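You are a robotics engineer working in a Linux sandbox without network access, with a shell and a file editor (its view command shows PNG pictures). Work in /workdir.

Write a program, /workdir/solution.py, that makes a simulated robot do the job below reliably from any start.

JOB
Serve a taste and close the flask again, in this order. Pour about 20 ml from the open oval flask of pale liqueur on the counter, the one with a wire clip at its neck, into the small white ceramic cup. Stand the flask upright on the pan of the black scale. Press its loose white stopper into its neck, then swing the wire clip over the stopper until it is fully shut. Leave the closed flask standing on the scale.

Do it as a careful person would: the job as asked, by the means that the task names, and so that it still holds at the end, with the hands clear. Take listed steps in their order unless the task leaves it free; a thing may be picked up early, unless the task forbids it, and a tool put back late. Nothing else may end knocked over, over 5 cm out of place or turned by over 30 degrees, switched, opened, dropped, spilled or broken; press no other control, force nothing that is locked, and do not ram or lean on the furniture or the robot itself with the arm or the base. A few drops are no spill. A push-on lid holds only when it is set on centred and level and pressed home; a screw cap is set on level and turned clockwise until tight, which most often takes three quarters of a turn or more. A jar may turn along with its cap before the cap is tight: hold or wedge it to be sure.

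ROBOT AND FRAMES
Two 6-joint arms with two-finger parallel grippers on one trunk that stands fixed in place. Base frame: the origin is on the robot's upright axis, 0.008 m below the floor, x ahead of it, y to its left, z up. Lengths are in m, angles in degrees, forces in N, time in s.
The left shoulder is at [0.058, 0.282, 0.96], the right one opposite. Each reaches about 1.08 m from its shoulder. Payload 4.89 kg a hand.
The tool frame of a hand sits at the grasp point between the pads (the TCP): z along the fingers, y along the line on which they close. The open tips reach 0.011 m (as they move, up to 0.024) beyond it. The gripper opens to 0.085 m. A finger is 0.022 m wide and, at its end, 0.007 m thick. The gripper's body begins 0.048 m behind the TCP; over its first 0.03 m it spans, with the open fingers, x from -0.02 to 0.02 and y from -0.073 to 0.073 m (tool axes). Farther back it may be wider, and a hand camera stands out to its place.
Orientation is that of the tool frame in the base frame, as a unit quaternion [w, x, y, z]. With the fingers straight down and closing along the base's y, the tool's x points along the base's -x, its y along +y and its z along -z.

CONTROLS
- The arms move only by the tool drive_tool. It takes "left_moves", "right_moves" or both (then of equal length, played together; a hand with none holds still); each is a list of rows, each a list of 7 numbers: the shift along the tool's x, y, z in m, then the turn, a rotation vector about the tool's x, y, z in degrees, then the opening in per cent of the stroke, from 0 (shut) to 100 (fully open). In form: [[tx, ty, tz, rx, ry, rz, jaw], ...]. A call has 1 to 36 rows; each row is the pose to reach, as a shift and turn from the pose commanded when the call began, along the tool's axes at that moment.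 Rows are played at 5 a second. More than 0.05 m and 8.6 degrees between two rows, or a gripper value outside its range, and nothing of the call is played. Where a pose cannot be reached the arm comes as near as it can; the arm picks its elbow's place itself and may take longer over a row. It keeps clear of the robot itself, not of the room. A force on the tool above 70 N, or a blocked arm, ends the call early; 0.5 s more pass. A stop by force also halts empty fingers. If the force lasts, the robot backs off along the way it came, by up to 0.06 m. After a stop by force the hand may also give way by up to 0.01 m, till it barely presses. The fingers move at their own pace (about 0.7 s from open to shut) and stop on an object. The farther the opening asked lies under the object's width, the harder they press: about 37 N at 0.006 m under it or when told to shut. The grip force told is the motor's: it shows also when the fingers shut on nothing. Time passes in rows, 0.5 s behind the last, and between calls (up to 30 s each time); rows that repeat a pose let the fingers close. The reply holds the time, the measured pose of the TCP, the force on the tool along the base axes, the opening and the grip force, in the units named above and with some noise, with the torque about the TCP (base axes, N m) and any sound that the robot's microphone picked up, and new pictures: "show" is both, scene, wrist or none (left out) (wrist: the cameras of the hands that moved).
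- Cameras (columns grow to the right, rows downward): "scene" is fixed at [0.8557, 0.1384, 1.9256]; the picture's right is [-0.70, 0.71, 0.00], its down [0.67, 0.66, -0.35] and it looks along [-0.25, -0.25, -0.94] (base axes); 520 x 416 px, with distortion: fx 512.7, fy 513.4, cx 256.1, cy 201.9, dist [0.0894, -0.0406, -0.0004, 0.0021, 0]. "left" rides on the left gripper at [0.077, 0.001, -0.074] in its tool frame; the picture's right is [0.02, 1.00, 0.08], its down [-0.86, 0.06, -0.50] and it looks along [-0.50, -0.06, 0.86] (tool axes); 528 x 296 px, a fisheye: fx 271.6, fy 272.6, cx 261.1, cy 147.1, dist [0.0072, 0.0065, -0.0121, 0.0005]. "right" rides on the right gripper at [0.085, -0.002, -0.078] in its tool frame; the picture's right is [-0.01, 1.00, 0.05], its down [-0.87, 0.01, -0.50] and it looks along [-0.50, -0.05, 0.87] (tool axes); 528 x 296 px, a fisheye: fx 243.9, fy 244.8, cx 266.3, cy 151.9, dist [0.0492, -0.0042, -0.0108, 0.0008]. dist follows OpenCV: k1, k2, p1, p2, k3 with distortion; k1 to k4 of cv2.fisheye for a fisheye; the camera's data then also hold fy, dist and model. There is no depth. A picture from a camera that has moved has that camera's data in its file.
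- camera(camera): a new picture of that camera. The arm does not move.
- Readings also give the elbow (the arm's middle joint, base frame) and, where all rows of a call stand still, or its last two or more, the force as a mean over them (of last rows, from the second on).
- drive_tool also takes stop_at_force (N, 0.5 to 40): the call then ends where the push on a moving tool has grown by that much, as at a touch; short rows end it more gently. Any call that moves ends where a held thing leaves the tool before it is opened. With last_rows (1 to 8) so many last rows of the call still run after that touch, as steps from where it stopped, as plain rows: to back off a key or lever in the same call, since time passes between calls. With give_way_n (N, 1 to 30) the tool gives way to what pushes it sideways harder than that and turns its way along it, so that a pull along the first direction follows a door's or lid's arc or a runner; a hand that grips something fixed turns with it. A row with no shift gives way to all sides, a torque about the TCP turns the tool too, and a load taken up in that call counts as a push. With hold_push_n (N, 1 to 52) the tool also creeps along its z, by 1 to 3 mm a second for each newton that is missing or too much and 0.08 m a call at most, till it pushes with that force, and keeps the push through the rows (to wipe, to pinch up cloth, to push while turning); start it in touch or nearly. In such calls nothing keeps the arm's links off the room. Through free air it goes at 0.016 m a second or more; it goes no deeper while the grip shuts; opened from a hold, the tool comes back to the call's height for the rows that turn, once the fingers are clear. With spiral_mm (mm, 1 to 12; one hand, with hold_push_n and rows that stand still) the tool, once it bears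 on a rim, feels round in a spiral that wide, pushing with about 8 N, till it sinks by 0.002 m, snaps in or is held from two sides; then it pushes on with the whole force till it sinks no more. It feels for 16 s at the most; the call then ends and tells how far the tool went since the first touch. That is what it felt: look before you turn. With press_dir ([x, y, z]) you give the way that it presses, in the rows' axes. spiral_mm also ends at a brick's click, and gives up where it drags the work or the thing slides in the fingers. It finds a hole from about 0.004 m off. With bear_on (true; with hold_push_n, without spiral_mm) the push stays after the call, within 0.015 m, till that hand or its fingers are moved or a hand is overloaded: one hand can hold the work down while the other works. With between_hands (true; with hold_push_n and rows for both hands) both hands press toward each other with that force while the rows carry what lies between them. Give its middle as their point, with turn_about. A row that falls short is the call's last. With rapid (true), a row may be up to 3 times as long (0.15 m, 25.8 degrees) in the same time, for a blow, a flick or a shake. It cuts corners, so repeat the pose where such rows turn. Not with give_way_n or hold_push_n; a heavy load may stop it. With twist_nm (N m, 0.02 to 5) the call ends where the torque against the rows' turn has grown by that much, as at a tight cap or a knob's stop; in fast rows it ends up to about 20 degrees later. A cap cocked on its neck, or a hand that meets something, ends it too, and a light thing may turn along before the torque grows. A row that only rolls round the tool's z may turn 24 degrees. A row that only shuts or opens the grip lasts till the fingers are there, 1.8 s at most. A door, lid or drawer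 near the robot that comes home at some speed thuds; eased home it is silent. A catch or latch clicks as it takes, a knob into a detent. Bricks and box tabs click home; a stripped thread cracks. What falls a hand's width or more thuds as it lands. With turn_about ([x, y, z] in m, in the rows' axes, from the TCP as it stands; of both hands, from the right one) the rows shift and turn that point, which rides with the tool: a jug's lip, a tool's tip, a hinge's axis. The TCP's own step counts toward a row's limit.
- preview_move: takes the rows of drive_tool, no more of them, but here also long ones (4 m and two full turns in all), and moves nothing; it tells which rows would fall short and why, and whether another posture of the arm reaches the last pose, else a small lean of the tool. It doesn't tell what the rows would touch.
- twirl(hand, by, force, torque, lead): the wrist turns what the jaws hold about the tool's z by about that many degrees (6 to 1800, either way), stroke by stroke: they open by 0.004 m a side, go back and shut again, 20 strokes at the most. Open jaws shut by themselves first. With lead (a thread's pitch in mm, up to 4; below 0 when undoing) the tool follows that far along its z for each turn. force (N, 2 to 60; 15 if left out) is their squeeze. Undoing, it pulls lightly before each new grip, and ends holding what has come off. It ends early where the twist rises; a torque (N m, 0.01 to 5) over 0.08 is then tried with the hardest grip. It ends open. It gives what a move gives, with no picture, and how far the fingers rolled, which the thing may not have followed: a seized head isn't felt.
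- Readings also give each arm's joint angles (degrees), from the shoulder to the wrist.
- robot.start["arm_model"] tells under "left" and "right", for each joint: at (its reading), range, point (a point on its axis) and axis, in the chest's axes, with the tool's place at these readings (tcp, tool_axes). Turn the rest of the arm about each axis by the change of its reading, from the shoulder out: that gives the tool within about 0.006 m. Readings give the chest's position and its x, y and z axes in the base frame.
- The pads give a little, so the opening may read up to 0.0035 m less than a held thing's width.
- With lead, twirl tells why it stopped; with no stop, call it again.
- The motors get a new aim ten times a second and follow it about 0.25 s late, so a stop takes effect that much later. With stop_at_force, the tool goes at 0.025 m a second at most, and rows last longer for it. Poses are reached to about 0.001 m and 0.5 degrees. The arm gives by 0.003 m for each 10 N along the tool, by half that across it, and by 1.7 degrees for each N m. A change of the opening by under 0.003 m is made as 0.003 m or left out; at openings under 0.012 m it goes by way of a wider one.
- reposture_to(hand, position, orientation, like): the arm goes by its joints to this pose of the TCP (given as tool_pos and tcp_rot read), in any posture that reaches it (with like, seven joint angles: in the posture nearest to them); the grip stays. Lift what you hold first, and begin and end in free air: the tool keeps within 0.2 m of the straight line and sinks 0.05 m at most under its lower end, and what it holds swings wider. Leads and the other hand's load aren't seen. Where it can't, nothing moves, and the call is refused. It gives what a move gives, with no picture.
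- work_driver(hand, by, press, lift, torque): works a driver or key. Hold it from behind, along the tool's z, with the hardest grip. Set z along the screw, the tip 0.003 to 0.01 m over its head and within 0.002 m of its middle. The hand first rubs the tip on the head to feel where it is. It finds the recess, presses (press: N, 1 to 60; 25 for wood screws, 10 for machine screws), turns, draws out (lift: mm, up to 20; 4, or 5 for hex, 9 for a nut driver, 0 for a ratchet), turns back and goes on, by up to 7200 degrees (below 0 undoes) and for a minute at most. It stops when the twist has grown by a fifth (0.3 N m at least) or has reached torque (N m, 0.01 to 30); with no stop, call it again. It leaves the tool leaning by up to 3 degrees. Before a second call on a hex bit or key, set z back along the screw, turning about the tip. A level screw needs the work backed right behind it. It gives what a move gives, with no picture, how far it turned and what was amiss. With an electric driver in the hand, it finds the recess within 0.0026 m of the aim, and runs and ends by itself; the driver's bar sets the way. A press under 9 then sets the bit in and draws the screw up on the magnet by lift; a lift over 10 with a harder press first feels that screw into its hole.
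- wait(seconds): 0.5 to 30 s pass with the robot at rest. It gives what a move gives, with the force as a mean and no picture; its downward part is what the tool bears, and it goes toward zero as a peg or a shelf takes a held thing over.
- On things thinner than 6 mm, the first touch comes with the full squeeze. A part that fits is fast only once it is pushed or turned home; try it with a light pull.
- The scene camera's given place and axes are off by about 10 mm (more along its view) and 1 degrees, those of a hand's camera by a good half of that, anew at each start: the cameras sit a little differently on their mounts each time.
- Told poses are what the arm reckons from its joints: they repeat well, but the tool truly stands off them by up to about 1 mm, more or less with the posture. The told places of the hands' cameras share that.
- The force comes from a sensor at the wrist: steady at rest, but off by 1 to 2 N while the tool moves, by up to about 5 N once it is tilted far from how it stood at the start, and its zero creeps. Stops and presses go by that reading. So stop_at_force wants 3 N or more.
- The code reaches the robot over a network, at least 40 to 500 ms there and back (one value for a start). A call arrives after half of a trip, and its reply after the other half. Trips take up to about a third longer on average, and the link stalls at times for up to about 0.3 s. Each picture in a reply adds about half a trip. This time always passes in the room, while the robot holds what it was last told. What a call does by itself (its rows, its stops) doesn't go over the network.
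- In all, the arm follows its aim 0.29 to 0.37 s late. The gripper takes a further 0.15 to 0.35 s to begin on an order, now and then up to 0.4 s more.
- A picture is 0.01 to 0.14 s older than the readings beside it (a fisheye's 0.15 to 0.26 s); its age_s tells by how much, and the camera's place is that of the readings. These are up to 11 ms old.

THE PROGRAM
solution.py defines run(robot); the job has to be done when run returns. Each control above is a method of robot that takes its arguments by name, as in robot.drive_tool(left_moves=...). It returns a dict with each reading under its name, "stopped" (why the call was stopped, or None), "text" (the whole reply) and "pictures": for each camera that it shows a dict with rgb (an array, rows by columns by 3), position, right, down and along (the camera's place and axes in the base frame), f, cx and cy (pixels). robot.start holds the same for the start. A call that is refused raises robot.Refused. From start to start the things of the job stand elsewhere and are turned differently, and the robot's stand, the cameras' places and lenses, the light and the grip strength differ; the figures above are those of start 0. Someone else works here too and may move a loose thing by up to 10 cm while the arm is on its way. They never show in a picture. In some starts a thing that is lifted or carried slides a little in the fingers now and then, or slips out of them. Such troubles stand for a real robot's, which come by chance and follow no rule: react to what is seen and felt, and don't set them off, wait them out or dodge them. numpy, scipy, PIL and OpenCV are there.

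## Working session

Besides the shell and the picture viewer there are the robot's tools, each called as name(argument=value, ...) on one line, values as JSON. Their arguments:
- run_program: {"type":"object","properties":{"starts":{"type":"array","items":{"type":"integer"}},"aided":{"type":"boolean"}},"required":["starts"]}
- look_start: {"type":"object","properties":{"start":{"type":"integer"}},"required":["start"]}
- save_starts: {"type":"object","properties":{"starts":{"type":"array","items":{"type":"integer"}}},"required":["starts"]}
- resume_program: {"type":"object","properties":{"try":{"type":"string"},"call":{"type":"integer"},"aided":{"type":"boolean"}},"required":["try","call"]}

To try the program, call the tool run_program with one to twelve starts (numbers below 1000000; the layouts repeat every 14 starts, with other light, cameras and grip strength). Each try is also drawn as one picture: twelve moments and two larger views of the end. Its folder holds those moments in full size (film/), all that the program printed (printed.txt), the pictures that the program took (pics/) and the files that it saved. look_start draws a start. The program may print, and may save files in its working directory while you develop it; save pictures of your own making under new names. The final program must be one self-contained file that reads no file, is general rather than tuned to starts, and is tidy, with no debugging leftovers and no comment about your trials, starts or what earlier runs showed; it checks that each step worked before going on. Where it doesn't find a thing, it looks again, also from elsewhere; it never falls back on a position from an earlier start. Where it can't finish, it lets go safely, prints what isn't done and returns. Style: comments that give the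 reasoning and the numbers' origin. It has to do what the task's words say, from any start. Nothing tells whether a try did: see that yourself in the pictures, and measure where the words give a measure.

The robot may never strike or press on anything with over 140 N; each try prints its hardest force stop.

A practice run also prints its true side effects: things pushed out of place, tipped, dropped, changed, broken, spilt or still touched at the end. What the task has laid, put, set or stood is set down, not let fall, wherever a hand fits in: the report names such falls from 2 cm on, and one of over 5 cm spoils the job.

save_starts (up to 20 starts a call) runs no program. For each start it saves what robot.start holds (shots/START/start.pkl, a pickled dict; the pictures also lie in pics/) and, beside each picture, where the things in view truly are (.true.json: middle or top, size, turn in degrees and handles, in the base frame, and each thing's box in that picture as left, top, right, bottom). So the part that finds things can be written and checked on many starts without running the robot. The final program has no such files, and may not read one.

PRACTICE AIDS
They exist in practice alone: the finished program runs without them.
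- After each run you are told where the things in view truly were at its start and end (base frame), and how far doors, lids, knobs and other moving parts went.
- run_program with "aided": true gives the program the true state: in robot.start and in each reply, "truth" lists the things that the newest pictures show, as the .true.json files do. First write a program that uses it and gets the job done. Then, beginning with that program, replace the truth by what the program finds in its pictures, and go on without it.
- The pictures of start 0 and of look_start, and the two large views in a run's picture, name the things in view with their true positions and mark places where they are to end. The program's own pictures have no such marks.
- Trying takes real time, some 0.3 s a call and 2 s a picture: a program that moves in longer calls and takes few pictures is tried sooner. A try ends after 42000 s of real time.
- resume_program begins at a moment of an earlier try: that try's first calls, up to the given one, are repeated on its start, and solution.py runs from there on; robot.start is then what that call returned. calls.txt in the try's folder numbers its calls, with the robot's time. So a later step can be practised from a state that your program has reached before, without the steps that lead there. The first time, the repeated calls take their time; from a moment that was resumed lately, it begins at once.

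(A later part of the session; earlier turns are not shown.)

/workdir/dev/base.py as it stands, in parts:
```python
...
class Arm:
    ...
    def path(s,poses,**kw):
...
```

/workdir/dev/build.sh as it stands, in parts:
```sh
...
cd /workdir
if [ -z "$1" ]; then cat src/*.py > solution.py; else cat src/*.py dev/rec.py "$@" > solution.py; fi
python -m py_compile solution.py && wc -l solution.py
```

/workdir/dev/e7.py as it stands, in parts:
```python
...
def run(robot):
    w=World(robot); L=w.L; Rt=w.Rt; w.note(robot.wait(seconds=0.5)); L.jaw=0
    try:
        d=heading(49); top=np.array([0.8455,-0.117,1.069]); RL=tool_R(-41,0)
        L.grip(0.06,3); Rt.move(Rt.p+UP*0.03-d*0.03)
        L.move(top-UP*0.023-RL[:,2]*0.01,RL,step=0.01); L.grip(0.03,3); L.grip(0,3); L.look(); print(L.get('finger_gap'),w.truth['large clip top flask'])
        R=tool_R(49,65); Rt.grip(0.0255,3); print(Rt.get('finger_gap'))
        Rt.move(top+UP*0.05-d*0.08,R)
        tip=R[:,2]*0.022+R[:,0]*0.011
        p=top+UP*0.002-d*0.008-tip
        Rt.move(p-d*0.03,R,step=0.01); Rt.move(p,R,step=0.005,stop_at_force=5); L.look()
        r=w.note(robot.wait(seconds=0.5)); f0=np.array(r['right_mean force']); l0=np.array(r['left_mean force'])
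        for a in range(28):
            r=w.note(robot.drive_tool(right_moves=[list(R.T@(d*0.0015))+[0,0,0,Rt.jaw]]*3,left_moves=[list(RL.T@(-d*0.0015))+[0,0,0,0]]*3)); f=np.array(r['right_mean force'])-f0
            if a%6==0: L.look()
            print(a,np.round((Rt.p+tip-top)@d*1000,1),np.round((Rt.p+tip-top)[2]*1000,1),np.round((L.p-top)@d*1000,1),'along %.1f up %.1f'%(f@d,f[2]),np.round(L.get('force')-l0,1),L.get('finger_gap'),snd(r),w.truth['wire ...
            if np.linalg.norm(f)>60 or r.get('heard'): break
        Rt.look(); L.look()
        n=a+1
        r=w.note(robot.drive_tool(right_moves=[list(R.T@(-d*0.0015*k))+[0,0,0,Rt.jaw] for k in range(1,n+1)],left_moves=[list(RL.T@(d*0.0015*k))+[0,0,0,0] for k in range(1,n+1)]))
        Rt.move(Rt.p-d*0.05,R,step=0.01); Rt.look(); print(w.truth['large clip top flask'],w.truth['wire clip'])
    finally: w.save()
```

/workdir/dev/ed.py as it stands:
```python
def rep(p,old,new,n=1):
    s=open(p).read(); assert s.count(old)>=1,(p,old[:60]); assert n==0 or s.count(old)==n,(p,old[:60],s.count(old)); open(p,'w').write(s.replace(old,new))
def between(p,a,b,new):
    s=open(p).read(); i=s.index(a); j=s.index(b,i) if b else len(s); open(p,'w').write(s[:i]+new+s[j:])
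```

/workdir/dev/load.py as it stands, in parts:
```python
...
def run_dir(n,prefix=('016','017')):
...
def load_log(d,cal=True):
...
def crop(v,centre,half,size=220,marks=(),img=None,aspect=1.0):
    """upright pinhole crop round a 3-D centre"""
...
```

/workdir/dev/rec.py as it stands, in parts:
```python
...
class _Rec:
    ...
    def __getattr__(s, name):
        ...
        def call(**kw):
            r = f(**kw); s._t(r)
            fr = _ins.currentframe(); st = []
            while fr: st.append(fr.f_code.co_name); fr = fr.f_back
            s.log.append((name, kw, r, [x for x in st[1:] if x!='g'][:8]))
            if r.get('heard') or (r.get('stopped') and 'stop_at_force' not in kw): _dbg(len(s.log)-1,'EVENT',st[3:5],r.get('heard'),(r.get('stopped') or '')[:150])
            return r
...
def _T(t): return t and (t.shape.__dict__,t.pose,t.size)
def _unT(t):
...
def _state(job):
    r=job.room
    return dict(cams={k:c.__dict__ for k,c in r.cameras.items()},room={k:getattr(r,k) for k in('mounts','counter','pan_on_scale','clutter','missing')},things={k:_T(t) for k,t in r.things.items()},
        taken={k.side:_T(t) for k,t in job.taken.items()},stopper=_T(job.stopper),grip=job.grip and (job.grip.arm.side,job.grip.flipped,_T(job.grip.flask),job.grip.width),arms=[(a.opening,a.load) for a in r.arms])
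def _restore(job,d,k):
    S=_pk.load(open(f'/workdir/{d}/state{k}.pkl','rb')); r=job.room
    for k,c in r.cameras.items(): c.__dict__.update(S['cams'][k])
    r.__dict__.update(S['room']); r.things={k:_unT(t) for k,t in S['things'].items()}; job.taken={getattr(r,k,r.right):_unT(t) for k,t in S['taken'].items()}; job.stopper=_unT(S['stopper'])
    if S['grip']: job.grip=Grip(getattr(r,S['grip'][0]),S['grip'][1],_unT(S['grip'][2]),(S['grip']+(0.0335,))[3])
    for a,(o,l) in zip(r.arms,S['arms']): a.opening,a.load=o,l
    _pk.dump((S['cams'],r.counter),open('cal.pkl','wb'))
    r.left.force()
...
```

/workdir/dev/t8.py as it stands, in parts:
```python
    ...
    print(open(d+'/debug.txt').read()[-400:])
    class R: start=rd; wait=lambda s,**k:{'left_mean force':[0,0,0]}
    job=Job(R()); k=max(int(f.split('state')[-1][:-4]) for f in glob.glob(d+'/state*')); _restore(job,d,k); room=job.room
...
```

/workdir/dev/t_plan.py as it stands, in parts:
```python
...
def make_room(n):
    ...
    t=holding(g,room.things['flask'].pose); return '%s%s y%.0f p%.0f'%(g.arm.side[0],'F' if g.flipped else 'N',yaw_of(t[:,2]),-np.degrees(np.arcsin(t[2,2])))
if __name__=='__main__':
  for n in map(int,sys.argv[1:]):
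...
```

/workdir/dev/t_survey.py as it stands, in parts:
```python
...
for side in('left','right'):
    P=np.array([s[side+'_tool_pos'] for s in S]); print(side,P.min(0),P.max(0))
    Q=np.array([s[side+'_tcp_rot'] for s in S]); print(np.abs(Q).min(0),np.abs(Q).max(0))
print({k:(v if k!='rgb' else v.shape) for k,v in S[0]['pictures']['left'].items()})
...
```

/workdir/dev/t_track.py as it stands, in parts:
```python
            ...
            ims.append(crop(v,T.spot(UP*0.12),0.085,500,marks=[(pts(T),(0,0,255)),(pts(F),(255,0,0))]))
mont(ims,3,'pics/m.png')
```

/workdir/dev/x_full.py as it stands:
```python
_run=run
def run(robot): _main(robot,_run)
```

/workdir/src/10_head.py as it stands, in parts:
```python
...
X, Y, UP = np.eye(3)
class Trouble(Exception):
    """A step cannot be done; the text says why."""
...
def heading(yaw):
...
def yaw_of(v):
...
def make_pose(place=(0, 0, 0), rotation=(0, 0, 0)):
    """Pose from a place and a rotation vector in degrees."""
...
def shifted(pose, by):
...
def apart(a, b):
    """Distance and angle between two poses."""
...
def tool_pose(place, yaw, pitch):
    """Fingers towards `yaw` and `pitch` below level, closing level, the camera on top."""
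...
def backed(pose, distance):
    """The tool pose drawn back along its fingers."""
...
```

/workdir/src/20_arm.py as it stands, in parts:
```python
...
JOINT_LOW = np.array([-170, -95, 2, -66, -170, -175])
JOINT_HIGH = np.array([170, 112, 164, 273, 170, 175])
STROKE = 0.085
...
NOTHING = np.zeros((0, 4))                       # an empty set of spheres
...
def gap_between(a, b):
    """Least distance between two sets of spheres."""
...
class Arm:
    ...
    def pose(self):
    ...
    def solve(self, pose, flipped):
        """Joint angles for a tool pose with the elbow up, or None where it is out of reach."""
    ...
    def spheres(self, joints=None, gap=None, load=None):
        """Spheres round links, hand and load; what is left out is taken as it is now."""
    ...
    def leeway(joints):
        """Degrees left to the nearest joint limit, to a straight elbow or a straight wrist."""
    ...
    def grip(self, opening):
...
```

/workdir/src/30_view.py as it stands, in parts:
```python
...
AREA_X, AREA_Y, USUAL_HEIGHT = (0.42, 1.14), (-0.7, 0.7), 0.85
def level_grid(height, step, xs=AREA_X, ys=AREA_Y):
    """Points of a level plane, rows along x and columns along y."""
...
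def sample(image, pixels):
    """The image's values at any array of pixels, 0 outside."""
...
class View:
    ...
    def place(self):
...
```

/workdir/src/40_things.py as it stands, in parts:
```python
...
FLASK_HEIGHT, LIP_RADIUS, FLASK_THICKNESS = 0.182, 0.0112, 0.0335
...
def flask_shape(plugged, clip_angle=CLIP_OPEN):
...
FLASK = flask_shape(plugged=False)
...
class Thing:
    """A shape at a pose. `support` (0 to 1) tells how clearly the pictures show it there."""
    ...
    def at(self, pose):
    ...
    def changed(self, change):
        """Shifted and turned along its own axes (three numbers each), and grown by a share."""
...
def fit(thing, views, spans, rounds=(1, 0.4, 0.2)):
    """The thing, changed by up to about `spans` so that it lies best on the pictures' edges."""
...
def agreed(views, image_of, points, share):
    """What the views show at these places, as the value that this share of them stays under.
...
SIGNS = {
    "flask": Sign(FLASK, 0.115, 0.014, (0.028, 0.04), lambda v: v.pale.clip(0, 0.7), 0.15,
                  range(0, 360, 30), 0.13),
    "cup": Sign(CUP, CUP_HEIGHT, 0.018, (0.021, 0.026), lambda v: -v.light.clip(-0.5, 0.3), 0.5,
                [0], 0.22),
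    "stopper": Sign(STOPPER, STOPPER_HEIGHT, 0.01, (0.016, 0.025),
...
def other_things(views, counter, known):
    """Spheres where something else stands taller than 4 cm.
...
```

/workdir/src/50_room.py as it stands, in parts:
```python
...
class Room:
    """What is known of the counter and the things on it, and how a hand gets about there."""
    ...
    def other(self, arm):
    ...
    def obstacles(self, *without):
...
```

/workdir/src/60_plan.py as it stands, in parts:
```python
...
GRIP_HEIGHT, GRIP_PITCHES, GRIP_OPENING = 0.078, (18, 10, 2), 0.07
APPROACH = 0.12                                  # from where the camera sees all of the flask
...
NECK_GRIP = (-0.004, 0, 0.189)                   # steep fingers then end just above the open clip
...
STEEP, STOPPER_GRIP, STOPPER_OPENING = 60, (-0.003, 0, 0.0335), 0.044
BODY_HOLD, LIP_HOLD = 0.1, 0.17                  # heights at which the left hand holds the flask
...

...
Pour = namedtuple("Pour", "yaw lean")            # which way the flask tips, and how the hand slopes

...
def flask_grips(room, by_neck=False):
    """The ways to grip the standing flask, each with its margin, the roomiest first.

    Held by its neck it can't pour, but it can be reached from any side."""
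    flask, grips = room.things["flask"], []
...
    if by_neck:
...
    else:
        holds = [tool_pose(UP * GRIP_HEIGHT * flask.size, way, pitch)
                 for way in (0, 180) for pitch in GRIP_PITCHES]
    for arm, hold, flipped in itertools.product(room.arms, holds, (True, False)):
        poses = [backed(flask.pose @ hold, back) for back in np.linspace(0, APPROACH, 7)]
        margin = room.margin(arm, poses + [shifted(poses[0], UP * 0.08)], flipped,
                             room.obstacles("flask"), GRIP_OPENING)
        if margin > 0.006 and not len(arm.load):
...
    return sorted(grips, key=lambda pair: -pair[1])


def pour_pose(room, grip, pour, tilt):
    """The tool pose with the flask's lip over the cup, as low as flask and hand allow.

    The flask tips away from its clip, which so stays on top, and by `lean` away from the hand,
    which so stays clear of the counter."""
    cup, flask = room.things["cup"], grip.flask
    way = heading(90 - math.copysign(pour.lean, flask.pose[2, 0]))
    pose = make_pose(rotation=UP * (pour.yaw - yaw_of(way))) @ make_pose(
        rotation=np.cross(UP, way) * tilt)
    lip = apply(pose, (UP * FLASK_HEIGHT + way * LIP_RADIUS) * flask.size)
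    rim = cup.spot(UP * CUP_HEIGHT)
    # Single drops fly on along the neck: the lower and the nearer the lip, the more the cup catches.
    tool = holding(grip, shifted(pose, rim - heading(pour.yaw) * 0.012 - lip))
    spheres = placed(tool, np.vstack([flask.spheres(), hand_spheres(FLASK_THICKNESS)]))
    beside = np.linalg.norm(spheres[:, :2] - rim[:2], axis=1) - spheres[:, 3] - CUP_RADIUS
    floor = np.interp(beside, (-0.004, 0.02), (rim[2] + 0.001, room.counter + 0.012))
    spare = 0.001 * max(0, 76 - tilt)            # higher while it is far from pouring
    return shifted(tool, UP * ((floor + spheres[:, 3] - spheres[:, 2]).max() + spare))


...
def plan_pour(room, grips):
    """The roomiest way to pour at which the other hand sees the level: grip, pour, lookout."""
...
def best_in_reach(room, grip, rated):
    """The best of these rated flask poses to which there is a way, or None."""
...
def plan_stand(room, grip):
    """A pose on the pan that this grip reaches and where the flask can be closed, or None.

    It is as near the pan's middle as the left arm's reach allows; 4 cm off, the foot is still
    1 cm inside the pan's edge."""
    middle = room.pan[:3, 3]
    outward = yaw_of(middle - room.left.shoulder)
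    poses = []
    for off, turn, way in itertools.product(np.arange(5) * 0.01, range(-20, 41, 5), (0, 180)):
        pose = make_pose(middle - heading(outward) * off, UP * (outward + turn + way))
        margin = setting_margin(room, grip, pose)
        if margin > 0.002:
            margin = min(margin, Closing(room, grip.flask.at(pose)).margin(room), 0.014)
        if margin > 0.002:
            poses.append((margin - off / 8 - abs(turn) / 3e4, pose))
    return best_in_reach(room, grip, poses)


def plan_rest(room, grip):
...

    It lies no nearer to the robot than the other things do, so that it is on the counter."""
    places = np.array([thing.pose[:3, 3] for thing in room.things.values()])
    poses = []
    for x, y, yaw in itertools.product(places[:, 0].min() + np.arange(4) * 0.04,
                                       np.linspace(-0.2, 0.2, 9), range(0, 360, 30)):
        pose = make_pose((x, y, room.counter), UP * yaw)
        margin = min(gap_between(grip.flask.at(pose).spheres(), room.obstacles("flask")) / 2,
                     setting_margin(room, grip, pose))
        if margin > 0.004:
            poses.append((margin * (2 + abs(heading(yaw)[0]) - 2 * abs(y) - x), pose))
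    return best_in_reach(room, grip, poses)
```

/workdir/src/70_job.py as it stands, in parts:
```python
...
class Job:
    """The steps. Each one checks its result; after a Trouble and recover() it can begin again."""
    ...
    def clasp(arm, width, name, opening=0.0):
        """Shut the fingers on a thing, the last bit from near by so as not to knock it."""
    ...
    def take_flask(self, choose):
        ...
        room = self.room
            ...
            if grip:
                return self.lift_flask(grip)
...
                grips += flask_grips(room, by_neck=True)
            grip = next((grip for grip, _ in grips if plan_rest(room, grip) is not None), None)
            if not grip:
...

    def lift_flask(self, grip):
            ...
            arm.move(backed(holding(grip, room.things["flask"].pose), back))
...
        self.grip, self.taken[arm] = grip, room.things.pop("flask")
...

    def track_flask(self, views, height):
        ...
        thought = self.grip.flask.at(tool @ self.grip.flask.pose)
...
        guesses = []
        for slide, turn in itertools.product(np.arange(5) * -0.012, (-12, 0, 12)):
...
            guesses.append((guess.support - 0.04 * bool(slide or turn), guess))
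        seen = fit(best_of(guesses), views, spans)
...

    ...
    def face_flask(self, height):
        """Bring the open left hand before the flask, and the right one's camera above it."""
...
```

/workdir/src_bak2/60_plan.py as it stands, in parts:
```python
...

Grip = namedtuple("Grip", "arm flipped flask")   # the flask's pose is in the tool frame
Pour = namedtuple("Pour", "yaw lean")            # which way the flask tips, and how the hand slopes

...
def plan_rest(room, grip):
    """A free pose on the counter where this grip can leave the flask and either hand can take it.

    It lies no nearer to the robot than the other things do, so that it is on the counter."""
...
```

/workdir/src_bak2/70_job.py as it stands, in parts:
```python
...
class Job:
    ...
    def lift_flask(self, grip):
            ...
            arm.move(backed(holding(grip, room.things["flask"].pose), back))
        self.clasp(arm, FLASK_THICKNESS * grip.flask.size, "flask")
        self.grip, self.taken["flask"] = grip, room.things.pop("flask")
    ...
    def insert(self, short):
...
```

```bash
cd /workdir && cat > /tmp/e.py <<'EOF'
import sys; sys.path.insert(0,'dev')
from ed import *
P='src/60_plan.py'; J='src/70_job.py'
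rep(P,'''    pose = best_in_reach(room, grip, poses)
    if pose is None:
        raise Trouble("there is no free place for the flask")
    return pose
''','''    return best_in_reach(room, grip, poses)
''')
rep(P,'''    """A free pose on the counter where this grip can leave the flask and either hand can take it.
''','''    """A free pose on the counter where this grip can leave the flask for either hand, or None.
''')
rep(P,'''Grip = namedtuple("Grip", "arm flipped flask")   # the flask's pose is in the tool frame
''','''Grip = namedtuple("Grip", "arm flipped flask width")         # the flask's pose is in the tool frame
''')
between(P,'''    flask, grips = room.things["flask"], []''','''def pour_pose''','''    flask, grips = room.things["flask"], []
    width = flask.size * (2 * LIP_RADIUS if by_neck else FLASK_THICKNESS)
    if by_neck:
        steep = tool_pose(np.multiply(NECK_GRIP, flask.size), 0, STEEP)
        holds = [make_pose(rotation=UP * way) @ steep for way in range(0, 360, 90)]
    else:
        holds = [tool_pose(UP * GRIP_HEIGHT * flask.size, way, pitch)
                 for way in (0, 180) for pitch in GRIP_PITCHES]
    for arm, hold, flipped in itertools.product(room.arms, holds, (True, False)):
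        poses = [backed(flask.pose @ hold, back) for back in np.linspace(0, APPROACH, 7)]
        margin = room.margin(arm, poses + [shifted(poses[0], UP * 0.08)], flipped,
                             room.obstacles("flask"), GRIP_OPENING)
        if margin > 0.006 and not len(arm.load):
            grips.append((Grip(arm, flipped, flask.at(np.linalg.inv(hold)), width), margin))
    return sorted(grips, key=lambda pair: -pair[1])


''')
rep(J,'''self.clasp(arm, FLASK_THICKNESS * grip.flask.size, "flask")''','''self.clasp(arm, grip.width, "flask")''')
rep(J,'''            grips += flask_grips(room, by_neck=True)
''','''            if room.things["flask"].shape is FLASK:          # never by the stopper
                grips += flask_grips(room, by_neck=True)
''')
rep(J,'''        spans = (0.008, 0, 0.008, 0, 8, 0, 0)
''','''        closing = np.abs(self.grip.flask.pose[1, :3]).round()           # along the flask's axes
        spans = (*(0.008 * (1 - closing)), *(8 * closing), 0)
''')
rep(J,'''            guess = fit(thought.changed([0, 0, slide, 0, turn, 0, 0]), views, spans, rounds=(1,))
''','''            guess = thought.changed([0, 0, slide, *(turn * closing), 0])
            guess = fit(guess, views, spans, rounds=(1,))
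''')
R='dev/rec.py'
rep(R,"job.grip.flipped,_T(job.grip.flask))","job.grip.flipped,_T(job.grip.flask),job.grip.width)")
rep(R,"_unT(S['grip'][2]))","_unT(S['grip'][2]),(S['grip']+(0.0335,))[3])")
EOF
python /tmp/e.py && dev/build.sh dev/x_full.py && cat dev/load.py && ls runs | tail -5 && ls runs/*023* | head -30
```

```text
1722 solution.py
import glob,sys,pickle,json
sys.path.insert(0,'/workdir/dev')
from mont import mont
for _f in sorted(glob.glob('/workdir/src/*.py')): exec(compile(open(_f).read(),_f,'exec'),globals())
np.set_printoptions(precision=4,suppress=True,linewidth=170)
import os,time
def run_dir(n,prefix=('016','017')):
    return [d for p in prefix for d in glob.glob(f'/workdir/runs/{p}_start{n}')][0]
def new_cams(): return dict(left=Camera((0.006,0.6)),right=Camera((0.006,0.6)),scene=Camera((0.011,1.0)))
def load_log(d,cal=True):
    log=pickle.load(open(d+'/log.pkl','rb')); rd={}; truth={}; views=[]
    cams=new_cams(); h=None
    if cal:
        c,h=pickle.load(open(d+'/cal.pkl','rb'))
        for k in cams: cams[k].__dict__.update(c[k])
    arms=[Arm(None,s,rd) for s in('left','right')]
    for k,(name,kw,r,st) in enumerate(log):
        rd.update(r)
        for th in r.get('truth') or []: truth[th['name']]=th
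        if name=='camera':
            c=kw['camera']; v=View(cams[c],r['pictures'][c],np.vstack([a.spheres() for a in arms])); v.truth=dict(truth); v.rd=dict(rd); v.st=st; v.k=k; v.name=c; views.append(v)
    return views,cams,h,truth,log
def u8(v): return np.ascontiguousarray(np.clip(v.rgb if hasattr(v,'rgb') else v,0,255).astype(np.uint8)[...,::-1])
FL,CU,ST,CL,PA='large clip top flask','ceramic tasting cup','bottle stopper','wire clip','kitchen scale pan'
def crop(v,centre,half,size=220,marks=(),img=None,aspect=1.0):
    """upright pinhole crop round a 3-D centre"""
    c=np.array(centre,float); a=unit(c-v.place); r=unit(np.cross(a,UP)); dn=np.cross(a,r); W=int(size*aspect)
    g=(np.indices((size,W)).transpose(1,2,0)-[(size-1)/2,(W-1)/2])*2*half/size
    im=u8(v.at(v.rgb if img is None else img,c+g[...,:1]*dn+g[...,1:]*r)); D=np.linalg.norm(c-v.place)
    for pts,col in marks:
        q=np.reshape(pts,(-1,3))-v.place; q=q*(D/(q@a))[:,None]
        for x,y in zip(q@r*size/2/half+(W-1)/2,q@dn*size/2/half+(size-1)/2):
            if 0<=round(x)<W and 0<=round(y)<size: im[round(y),round(x)]=col
    return im
def load_old(d,n):
    cams=new_cams(); c,h=pickle.load(open(run_dir(n)+'/cal.pkl','rb')); views=[]
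    for k in cams: cams[k].__dict__.update(c[k])
    for s in pickle.load(open(d+'/shots.pkl','rb')):
        arms=[Arm(None,a,s['read']) for a in('left','right')]
        v=View(cams[s['cam']],s['pic'],np.vstack([a.spheres() for a in arms])); v.truth=s['truth']; v.rd=s['read']; v.name=s['cam']; v.tag=s['tag']; views.append(v)
    return views,h
def true_pose(v,name):
    t=v.truth[name]; return make_pose((*t['centre'][:2],t['foot_top_z'][0]),(0,0,t['yaw']))
022_start15
023_start15
023_start16
023_start18
023_start21
runs/023_start15:
cal.pkl
calls.txt
debug.txt
film
film.png
fits.pkl
log.pkl
pics
printed.txt
solution.py
state124.pkl
state139.pkl
state169.pkl
state234.pkl
state25.pkl
state42.pkl
state73.pkl

runs/023_start16:
cal.pkl
calls.txt
debug.txt
film
film.png
fits.pkl
log.pkl
pics
printed.txt
solution.py
```

```bash
cd /workdir && cat > dev/t_fake.py <<'EOF'
"""Kinematic dry run of the whole job. usage: t_fake.py first last [jitter]"""
import sys; sys.path.insert(0,'dev')
import load; from load import *
import traceback
def rooms():
    if not os.path.exists('/tmp/rooms.pkl'):
        from t_plan import make_room
        R={}
        for n in range(14):
            r=make_room(n)
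            R[n]=dict(start={k:v for k,v in r.left.readings.items() if k not in('pictures','truth')},counter=r.counter,things={k:(t.pose,t.size) for k,t in r.things.items()},pan=r.pan_on_scale,clutter=r.clutter,mounts=r.mounts)
        pickle.dump(R,open('/tmp/rooms.pkl','wb'))
    return pickle.load(open('/tmp/rooms.pkl','rb'))
class Fake:
    class Refused(Exception): pass
    def __init__(s,start): s.start=dict(start); s.rows=0; s.calls=0; s.jump=0
    def put(s,arm,pose,flipped):
        j=arm.solve(pose,flipped)
        if j is None or (j<JOINT_LOW).any() or (j>JOINT_HIGH).any():
            print('   !! unreachable',arm.side,j,[f.name for f in traceback.extract_stack()][-8:-3]); return
        s.jump=max(s.jump,np.abs(j-arm.joints).max())
        arm.readings.update({arm.side+'_tool_pos':pose[:3,3],arm.side+'_tcp_rot':np.roll(Rotation.from_matrix(pose[:3,:3]).as_quat(),1),arm.side+'_joint angles':np.insert(j,2,0)})
    def drive_tool(s,**k):
        s.calls+=1; out=dict(stopped=None,heard='snap click')
        for arm in s.room.arms:
            rows=k.get(arm.side+'_moves')
            if not rows: continue
            assert len(rows)<=36
            p0=last=arm.pose; s.rows+=len(rows)
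            for r in rows:
                p=p0@make_pose(r[:3],r[3:6]); d,a=apart(last,p); last=p
                assert d<0.05 and a<8.6,(d,a)
                s.put(arm,p,arm.flipped)
            arm.readings[arm.side+'_finger_gap']=max(rows[-1][6]/100*STROKE,s.width)
        if k.get('stop_at_force')==4: out['stopped']='touch'
        return out
    def reposture_to(s,hand,position,orientation,like):
        p=make_pose(position); p[:3,:3]=Rotation.from_quat(np.roll(orientation,-1)).as_matrix(); j=s.jump; s.put(getattr(s.room,hand),p,like[5]<0); s.jump=j; s.rows+=25; return dict(stopped=None)
    def wait(s,seconds): return {'left_mean force':[0,0,0],'right_mean force':[0,0,0]}
load.fit=lambda t,*a,**k: Thing(t.shape,t.pose,t.size,1.0)
Room.look=lambda s,arm=None: SimpleNamespace(place=(arm.pose@s.mounts[arm.side])[:3,3] if arm else np.array([.86,.14,1.93]))
Job.track_flask=lambda s,*a:0
def one(n,jit):
    R=rooms()[n%14]; rb=Fake(R['start']); rb.width=0; job=Job(rb); room=rb.room=job.room; rng=np.random.default_rng(n)
    room.counter,room.pan_on_scale,room.clutter,room.mounts=R['counter'],R['pan'],R['clutter'],R['mounts']
    room.things={k:Thing(SIGNS[k].shape,*v) for k,v in R['things'].items()}; what=''
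    if jit:
        name=['flask','cup','stopper','flask'][n//14%4]
        while 1:
            d=heading(rng.uniform(0,360))*rng.uniform(0.04,0.1); t=room.things[name]; t2=t.at(shifted(t.pose,d)@make_pose(rotation=UP*rng.uniform(-jit,jit)))
            if gap_between(t2.spheres(),np.vstack([room.obstacles(name),room.clutter]))>0.015: break
        room.things[name]=t2; what='%s %s'%(name,np.round(d[:2],2))
    for a in room.arms: rb.put(a,a.home,False)
    rb.jump=0; vol=[-4]; ang=[85,5,0,0,0]; notes=[]
    def rc(v): vol[0]=min(20,vol[0]+4); return vol[0]
    job.read_cup=rc
    def ca(): job.face_flask(BODY_HOLD); a=ang.pop(0); room.things['flask'].shape=flask_shape(True,a); return a
    job.clip_angle=ca
    def clasp(arm,width,name,opening=0): arm.grip(width); arm.opening=width; notes.append(arm.side[0]+name[0]+('n' if name=='flask' and width<.03 else ''))
    job.clasp=clasp; t0=time.time(); res='ok'
    try:
        for st in(job.pour,job.stand,job.plug,job.shut_clip,job.finish): st()
    except Trouble as e: res='FAIL %s %s'%(e,[f.name for f in traceback.extract_tb(e.__traceback__)][1:])
    print(n,what,res,' '.join(notes[:-5]),'rows',rb.rows,'jump %.0f'%rb.jump,'t %.0f'%(time.time()-t0),flush=True)
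    return job
if __name__=='__main__':
    for n in range(int(sys.argv[1]),int(sys.argv[2])): one(n,float(sys.argv[3]) if len(sys.argv)>3 else 0)
EOF
export OMP_NUM_THREADS=1; timeout 550 python dev/t_fake.py 0 3
```

```text
Traceback (most recent call last):
  File "/workdir/dev/t_fake.py", line 67, in <module>
    for n in range(int(sys.argv[1]),int(sys.argv[2])): one(n,float(sys.argv[3]) if len(sys.argv)>3 else 0)
                                                       ~~~^^^^^^^^^^^^^^^^^^^^^^^^^^^^^^^^^^^^^^^^^^^^^^^^
  File "/workdir/dev/t_fake.py", line 62, in one
    for st in(job.pour,job.stand,job.plug,job.shut_clip,job.finish): st()
                                                                     ~~^^
  File "/workdir/src/70_job.py", line 134, in pour
    (arm, _, _), pour, lookout = plan
    ^^^^^^^^^^^
ValueError: too many values to unpack (expected 3)
```

```bash
cd /workdir && python - <<'EOF'
import sys; sys.path.insert(0,'dev')
from ed import *
rep('src/70_job.py','''        (arm, _, _), pour, lookout = plan
        watcher = room.other(arm)
''','''        _, pour, lookout = plan
        arm, watcher = self.grip.arm, room.other(self.grip.arm)
''')
EOF
export OMP_NUM_THREADS=1; (timeout 550 python dev/t_fake.py 0 7 > /tmp/a.txt 2>&1 & timeout 550 python dev/t_fake.py 7 14 > /tmp/b.txt 2>&1; wait); cat /tmp/a.txt /tmp/b.txt
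```

```text
The cup holds about 20 ml.
0  ok rf rows 860 jump 24 t 7
The cup holds about 20 ml.
1  ok lf rows 772 jump 21 t 6
The cup holds about 20 ml.
2  ok rf rows 1003 jump 12 t 8
The cup holds about 20 ml.
3  ok lf rows 795 jump 11 t 12
The cup holds about 20 ml.
4  ok rfn rf rows 1163 jump 19 t 9
The cup holds about 20 ml.
5  FAIL the right hand finds no free way ['plug', '__enter__', 'flask_held', 'face_flask', 'travel']  rows 762 jump 9 t 10
The cup holds about 20 ml.
6  ok rf lf rows 1066 jump 25 t 24
The cup holds about 20 ml.
7  FAIL the right hand finds no free way ['plug', '__enter__', 'flask_held', 'face_flask', 'travel']  rows 881 jump 22 t 12
The cup holds about 20 ml.
8  ok lf rows 798 jump 20 t 17
The cup holds about 20 ml.
9  FAIL the right hand finds no free way ['plug', '__enter__', 'flask_held', 'face_flask', 'travel']  rows 644 jump 13 t 5
10  FAIL the flask can't be gripped as needed ['pour', 'take_flask']  rows 743 jump 15 t 21
11  FAIL the flask can't be gripped as needed ['pour', 'take_flask']  rows 700 jump 10 t 9
The cup holds about 20 ml.
12  ok rf rf lf rows 1812 jump 19 t 16
The cup holds about 20 ml.
13  ok lf rows 779 jump 12 t 15
```

```bash
cd /workdir && cat > /tmp/d.py <<'EOF'
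import sys; sys.path.insert(0,'dev')
from t_fake import *
def mk(n):
    R=rooms()[n%14]; rb=Fake(R['start']); rb.width=0; job=Job(rb); room=rb.room=job.room
    room.counter,room.pan_on_scale,room.clutter,room.mounts=R['counter'],R['pan'],R['clutter'],R['mounts']
    room.things={k:Thing(SIGNS[k].shape,*v) for k,v in R['things'].items()}
    for a in room.arms: rb.put(a,a.home,False)
    return job,room
def why(room,arm,pose,fl,obs,gap,load=NOTHING):
    j=arm.solve(pose,fl)
    if arm.leeway(j)<=0: return 'J%.0f'%arm.leeway(j)
    s=arm.spheres(j,gap,load); own=s[:len(s)-len(load)]
    v=dict(j=.002*arm.leeway(j),o=gap_between(s,obs),f=(own[:,2]-own[:,3]).min()-room.counter,c=.005+gap_between(s,room.clutter)); k=min(v,key=v.get); return '%s%.0f'%(k,v[k]*1000)
if __name__=='__main__':
  for n in map(int,sys.argv[1:]):
    job,room=mk(n); f=room.things['flask']; print(n,{k:(t.pose[:2,3].round(2),round(yaw_of(t.pose[:,0]))) for k,t in room.things.items()})
    for arm in room.arms:
        for way in (0,180):
            for pitch in GRIP_PITCHES:
                h=f.pose@tool_pose(UP*GRIP_HEIGHT*f.size,way,pitch)
                w=[why(room,arm,p,True,room.obstacles('flask'),GRIP_OPENING) for p in (h,backed(h,.06),backed(h,.12),shifted(h,UP*.08))]
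                if not w[0].startswith('J'): print('   ',arm.side,way,pitch,w)
    for g,m in flask_grips(room):
        p=plan_pour(room,[(g,m)])
        print('   grip',g.arm.side,g.flipped,'%.3f'%m,'stand',plan_stand(room,g) is not None,'pour',p and p[1])
EOF
export OMP_NUM_THREADS=1; python /tmp/d.py 4 6 10 11 12
```

```text
4 {'flask': (array([ 0.86, -0.08]), 95), 'cup': (array([0.73, 0.16]), 0), 'stopper': (array([ 0.74, -0.03]), 0), 'scale': (array([ 0.81, -0.22]), 165)}
6 {'flask': (array([0.78, 0.26]), 67), 'cup': (array([0.8 , 0.38]), 0), 'stopper': (array([0.86, 0.07]), 0), 'scale': (array([ 0.83, -0.1 ]), 17)}
    right 0 10 ['j15', 'j36', 'j50', 'j5']
    right 0 2 ['j27', 'f32', 'f34', 'j22']
   grip right True 0.022 stand True pour None
   grip left False 0.016 stand True pour None
10 {'flask': (array([0.76, 0.22]), 85), 'cup': (array([0.83, 0.37]), 0), 'stopper': (array([0.88, 0.02]), 0), 'scale': (array([ 0.88, -0.15]), 16)}
    left 180 18 ['c-53', 'c5', 'c11', 'c-16']
    left 180 10 ['f-44', 'f-38', 'f-30', 'c-24']
    left 180 2 ['f-92', 'J-0', 'J-1', 'f-12']
    right 0 2 ['j19', 'o23', 'j18', 'j13']
   grip left False 0.021 stand False pour None
   grip right True 0.013 stand True pour None
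11 {'flask': (array([0.8 , 0.04]), -66), 'cup': (array([0.69, 0.25]), 0), 'stopper': (array([0.73, 0.02]), 0), 'scale': (array([ 0.82, -0.12]), 23)}
    left 0 18 ['c-2', 'c20', 'c27', 'j36']
    left 0 10 ['c0', 'o7', 'o6', 'c40']
    left 0 2 ['o-24', 'o-25', 'o-25', 'c35']
12 {'flask': (array([ 0.6 , -0.07]), -73), 'cup': (array([0.58, 0.06]), 0), 'stopper': (array([ 0.8 , -0.13]), 0), 'scale': (array([ 0.76, -0.29]), 176)}
    left 0 18 ['c-46', 'c-43', 'c-41', 'c-19']
    left 0 10 ['c-44', 'c-44', 'c-41', 'c-45']
    left 0 2 ['c-43', 'o-23', 'c-16', 'c-45']
    right 0 18 ['c-46', 'J-90', 'J-90', 'c-23']
    right 0 10 ['o-54', 'c-44', 'J-90', 'c-45']
    right 180 18 ['c-17', 'c-16', 'c-34', 'c-7']
    right 180 10 ['o-64', 'o-56', 'f-30', 'c4']
    right 180 2 ['f-92', 'J-0', 'J-1', 'o-33']
   grip right False 0.016 stand False pour None
   grip right False 0.013 stand False pour Pour(yaw=80, lean=25)
   grip right False 0.010 stand False pour Pour(yaw=90, lean=25)
```

```bash
cd /workdir && cp /tmp/d.py dev/t_why.py && cat > /tmp/d2.py <<'EOF'
import sys; sys.path.insert(0,'dev')
from t_why import *
ims=[]
for n in (4,6,10,11,12,5):
    job,room=mk(n); views,cams,h,truth,log=load_log(run_dir(n))
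    g=level_grid(h,0.0028); im=u8(views[0].at(views[0].rgb,g))
    def px(p): return (int((p[1]-AREA_Y[0])/.0028),int((p[0]-AREA_X[0])/.0028))
    C=room.clutter
    for c in C[np.argsort(C[:,2])]: cv2.circle(im,px(c),3,(0,int(255-(c[2]-h)*1000),int((c[2]-h)*1000)),-1)
    for k,t in truth.items():
        if 'centre' in t and t['size'][2]>0.035 and max(t['size'])<.5 and t['centre'][2]>h:
            cv2.circle(im,px(t['centre']),int(max(t['size'][:2])/2/.0028),(255,255,255),1); cv2.putText(im,'%s %.0f'%(k[-8:],t['size'][2]*100),px(t['centre']),0,.35,(255,255,0))
    cv2.putText(im,str(n),(5,15),0,.6,(0,0,255),2); ims.append(im)
cv2.imwrite('pics/m.png',np.vstack([np.hstack(ims[i:i+2]) for i in (0,2,4)]))
EOF
export OMP_NUM_THREADS=1; python /tmp/d2.py
```

```text
Traceback (most recent call last):
  File "/tmp/d2.py", line 11, in <module>
    if 'centre' in t and t['size'][2]>0.035 and max(t['size'])<.5 and t['centre'][2]>h:
                         ~^^^^^^^^
KeyError: 'size'
```

View /workdir/pics/m.png

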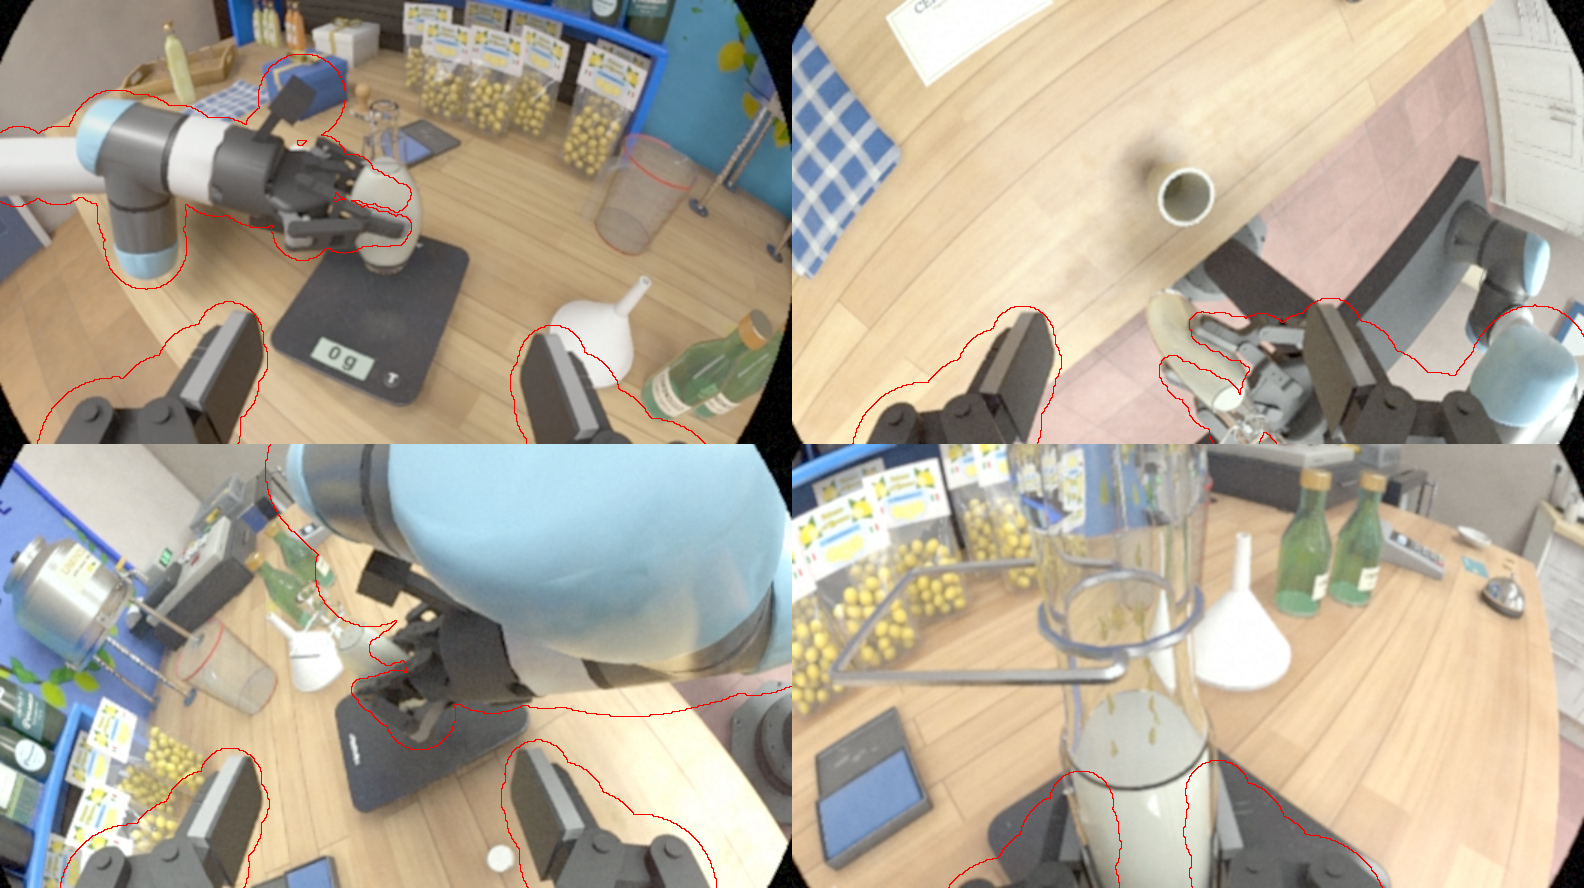

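```bash
cd /workdir && sed -i "s/if 'centre' in t and/if 'centre' in t and 'size' in t and/" /tmp/d2.py && export OMP_NUM_THREADS=1; python /tmp/d2.py && echo ok
```

```text
ok
```

View /workdir/pics/m.png

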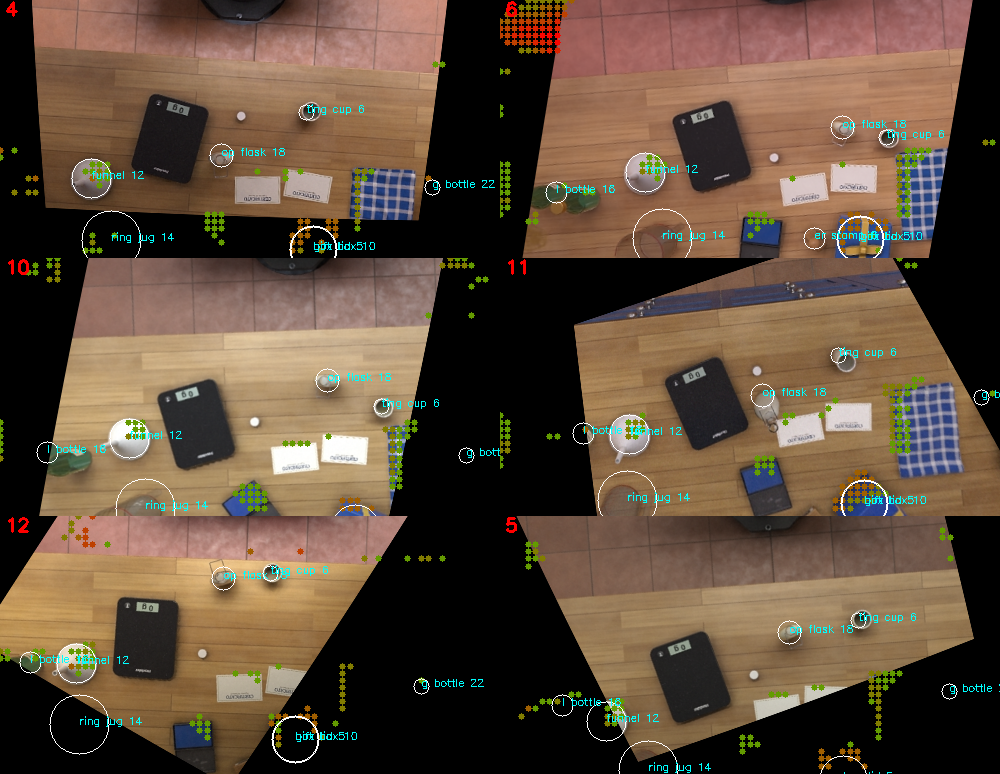

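```bash
cd /workdir && python - <<'EOF'
import sys; sys.path.insert(0,'dev')
from ed import *
between('src/40_things.py','def other_things','def pan_of','''def other_things(views, counter, known):
    """Spheres where something else stands on the counter.

    No view sees wood through such a place. That also holds just above a flat cloth or card, but
    only what stands up hides wood that lies bare to other views."""
    step = 0.01
    flat = agreed(views, lambda view: view.pale, level_grid(counter, step), 0.2)
    bare = ndimage.binary_erosion((flat < 0.3) & (flat != 0), np.ones((3, 3))).astype(np.float32)
    tops = np.zeros(flat.shape)
    for height in np.arange(0.03, 0.24, 0.02):
        grid, hiding = level_grid(counter + height, step), 0
        for view in views:
            behind = grid + (grid - view.place) * height / (view.place[2] - counter - height)
            hiding += (sample(bare, (behind - grid[0, 0])[..., 1::-1] / step)
                       * view.at(view.clear * (view.pale > 0.5), grid))
        tops[(hiding >= 2) & (agreed(views, lambda view: view.pale, grid, 0.15) > 0.4)] = height
    places = level_grid(counter, step)[tops > 0]
    other = cdist(places[:, :2], np.vstack([t.spheres() for t in known])[:, :2]).min(axis=1) > 0.03
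    # Columns of spheres on a 2 cm grid. Thin tips such as a funnel's spout may not show: 3 cm more.
    places = [place + UP * height for place, top in zip(places[other], tops[tops > 0][other])
              for height in np.arange(top + 0.03, 0.02, -0.02)]
    return np.insert(np.unique(np.round(np.reshape(places, (-1, 3)) / 0.02), axis=0) * 0.02,
                     3, 0.015, axis=1)


''')
EOF
rm /tmp/rooms.pkl; export OMP_NUM_THREADS=1; time python /tmp/d2.py && echo ok
```

```text
ok
real	0m9.586s
user	0m8.598s
sys	0m0.907s
```

View /workdir/pics/m.png

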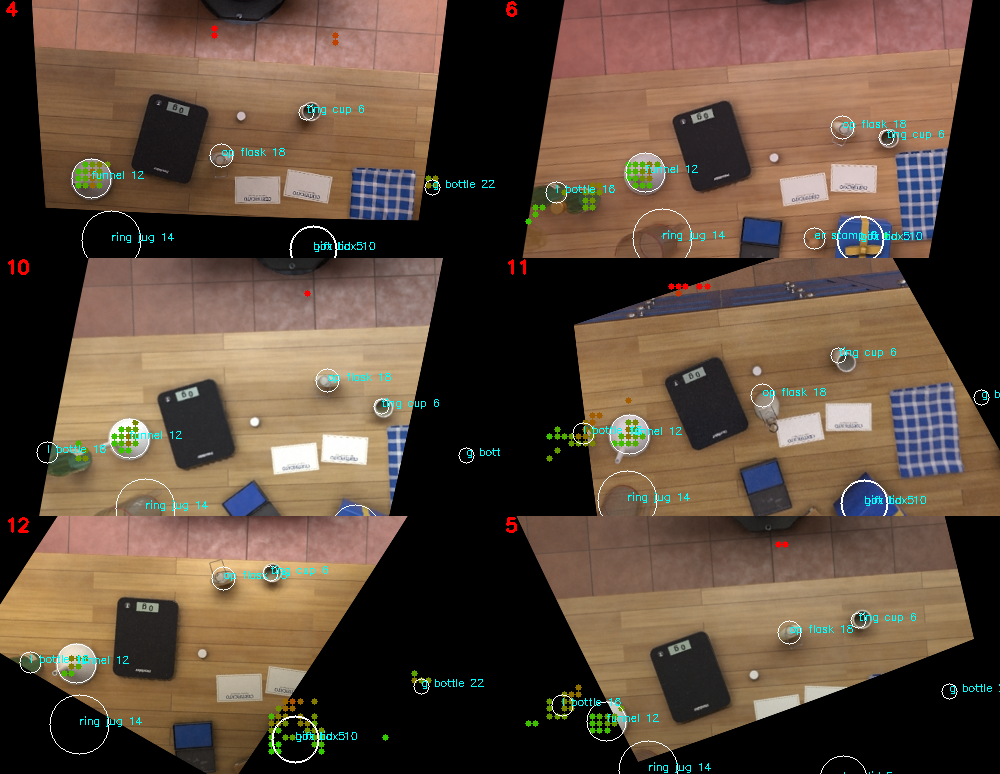

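```bash
cd /workdir && python - <<'EOF'
import sys; sys.path.insert(0,'dev')
from ed import *
between('src/40_things.py','    places = level_grid(counter, step)[tops > 0]','def pan_of','''    places, known = level_grid(counter, step)[tops > 0], np.vstack([t.spheres() for t in known])
    # Nearer to the robot than all known things lies the floor, whose colour misleads.
    other = (cdist(places[:, :2], known[:, :2]).min(axis=1) > 0.03) & (places[:, 0] > min(known[:, 0]))
    # Columns of spheres on a 2 cm grid. Thin tips such as a funnel's spout may not show: 3 cm more.
    places = [place + UP * height for place, top in zip(places[other], tops[tops > 0][other])
              for height in np.arange(top + 0.03, 0.02, -0.02)]
    places = np.unique(np.round(np.reshape(places, (-1, 3)) / 0.02), axis=0) * 0.02
    return np.insert(places, 3, 0.015, axis=1)


''')
EOF
cat > /tmp/d3.py <<'EOF'
import sys; sys.path.insert(0,'dev')
from t_why import *
for n in range(14):
    job,room=mk(n); log=pickle.load(open(run_dir(n)+'/log.pkl','rb')); truth={t['name']:t for l in log for t in l[2].get('truth') or []}
    C=room.clutter; used=np.zeros(len(C),bool); out=[]
    for k,t in truth.items():
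        if 'centre' in t and 'size' in t and t['size'][2]>0.05 and max(t['size'])<.5 and t['centre'][2]>room.counter and k not in(FL,CU) and t['centre'][0]<1.2 and abs(t['centre'][1])<.75:
            m=np.linalg.norm(C[:,:2]-t['centre'][:2],axis=1)<max(t['size'][:2])/2+.05; used|=m
            out.append('%s(%.2f,%.2f) %.0f/%.0f'%(k[-9:],*t['centre'][:2],100*(C[m,2].max(initial=room.counter-.015)+.015-room.counter),100*t['size'][2]))
    print(n,len(C),'false',(~used).sum(),' | '.join(out))
EOF
rm /tmp/rooms.pkl; export OMP_NUM_THREADS=1; python /tmp/d3.py
```

```text
0 53 false 6 ng bottle(0.85,0.61) 0/22 | box lid(1.18,0.28) 0/5 | ber stamp(1.11,0.12) 0/8 | funnel(0.92,-0.33) 18/12 | ll bottle(0.95,-0.58) 0/16 | uring jug(1.10,-0.38) 10/14
1 101 false 6 ng bottle(0.90,0.54) 16/22 | funnel(0.99,-0.40) 12/12 | ll bottle(0.92,-0.54) 16/16
2 35 false 11 ng bottle(0.97,0.38) 16/22 | box lid(1.14,0.02) 0/5 | ber stamp(1.06,-0.09) 0/8 | funnel(0.87,-0.58) 0/12
3 57 false 0 ng bottle(1.02,0.44) 0/22 | funnel(0.96,-0.47) 16/12 | uring jug(1.10,-0.44) 14/14
4 78 false 0 ng bottle(0.94,0.51) 14/22 | box lid(1.12,0.18) 0/5 | gift box(1.12,0.18) 0/10 | funnel(0.92,-0.44) 16/12 | uring jug(1.09,-0.39) 0/14
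5 103 false 4 ng bottle(0.91,0.56) 0/22 | box lid(1.16,0.26) 0/5 | funnel(1.00,-0.40) 14/12 | ll bottle(0.95,-0.52) 16/16 | uring jug(1.13,-0.28) 0/14
6 123 false 49 box lid(1.09,0.31) 7/5 | gift box(1.09,0.31) 7/10 | ber stamp(1.09,0.18) 0/8 | funnel(0.90,-0.29) 17/12 | ll bottle(0.96,-0.54) 13/16 | uring jug(1.09,-0.24) 0/14
7 95 false 4 ng bottle(0.97,0.56) 10/22 | box lid(1.15,0.26) 0/5 | gift box(1.15,0.26) 0/10 | funnel(0.97,-0.44) 14/12 | ll bottle(0.95,-0.55) 14/16
8 118 false 6 box lid(1.14,0.37) 0/5 | funnel(0.95,-0.27) 18/12 | ll bottle(0.94,-0.43) 14/16 | uring jug(1.15,-0.27) 0/14
9 64 false 0 ng bottle(0.95,0.45) 12/22 | funnel(0.88,-0.45) 18/12 | ll bottle(0.87,-0.59) 14/16
10 65 false 17 box lid(1.18,0.29) 0/5 | ng bottle(0.97,0.61) 0/22 | funnel(0.93,-0.34) 15/12 | ll bottle(0.96,-0.57) 0/16 | uring jug(1.12,-0.29) 0/14
11 153 false 10 box lid(1.11,0.32) 0/5 | gift box(1.11,0.32) 0/10 | ng bottle(0.81,0.65) 0/22 | funnel(0.91,-0.34) 18/12 | ll bottle(0.91,-0.47) 18/16 | uring jug(1.10,-0.34) 0/14
12 225 false 2 ng bottle(0.90,0.48) 15/22 | box lid(1.04,0.13) 19/5 | gift box(1.04,0.13) 19/10 | funnel(0.83,-0.49) 15/12 | uring jug(1.00,-0.48) 0/14 | ll bottle(0.83,-0.61) 0/16
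13 46 false 3 box lid(1.10,0.33) 0/5 | gift box(1.10,0.33) 0/10 | funnel(0.99,-0.29) 16/12 | ll bottle(1.01,-0.54) 10/16
```

```bash
cd /workdir && cat > /tmp/d4.py <<'EOF'
import sys; sys.path.insert(0,'dev')
from load import *
rows=[]
for n,nm in ((0,'ng bottle'),(5,'ng bottle'),(10,'ng bottle'),(11,'ng bottle'),(2,'funnel'),(3,'ng bottle')):
    views,cams,h,truth,log=load_log(run_dir(n)); t=[t for k,t in truth.items() if k.endswith(nm)][0]
    rows.append(np.hstack([crop(v,t['centre'],0.15,120,img=v.rgb*(0.3+.7*v.clear[...,None])) for v in views[:11]]))
cv2.imwrite('pics/m.png',np.vstack(rows))
EOF
python /tmp/d4.py
```

```text
(no output)
```

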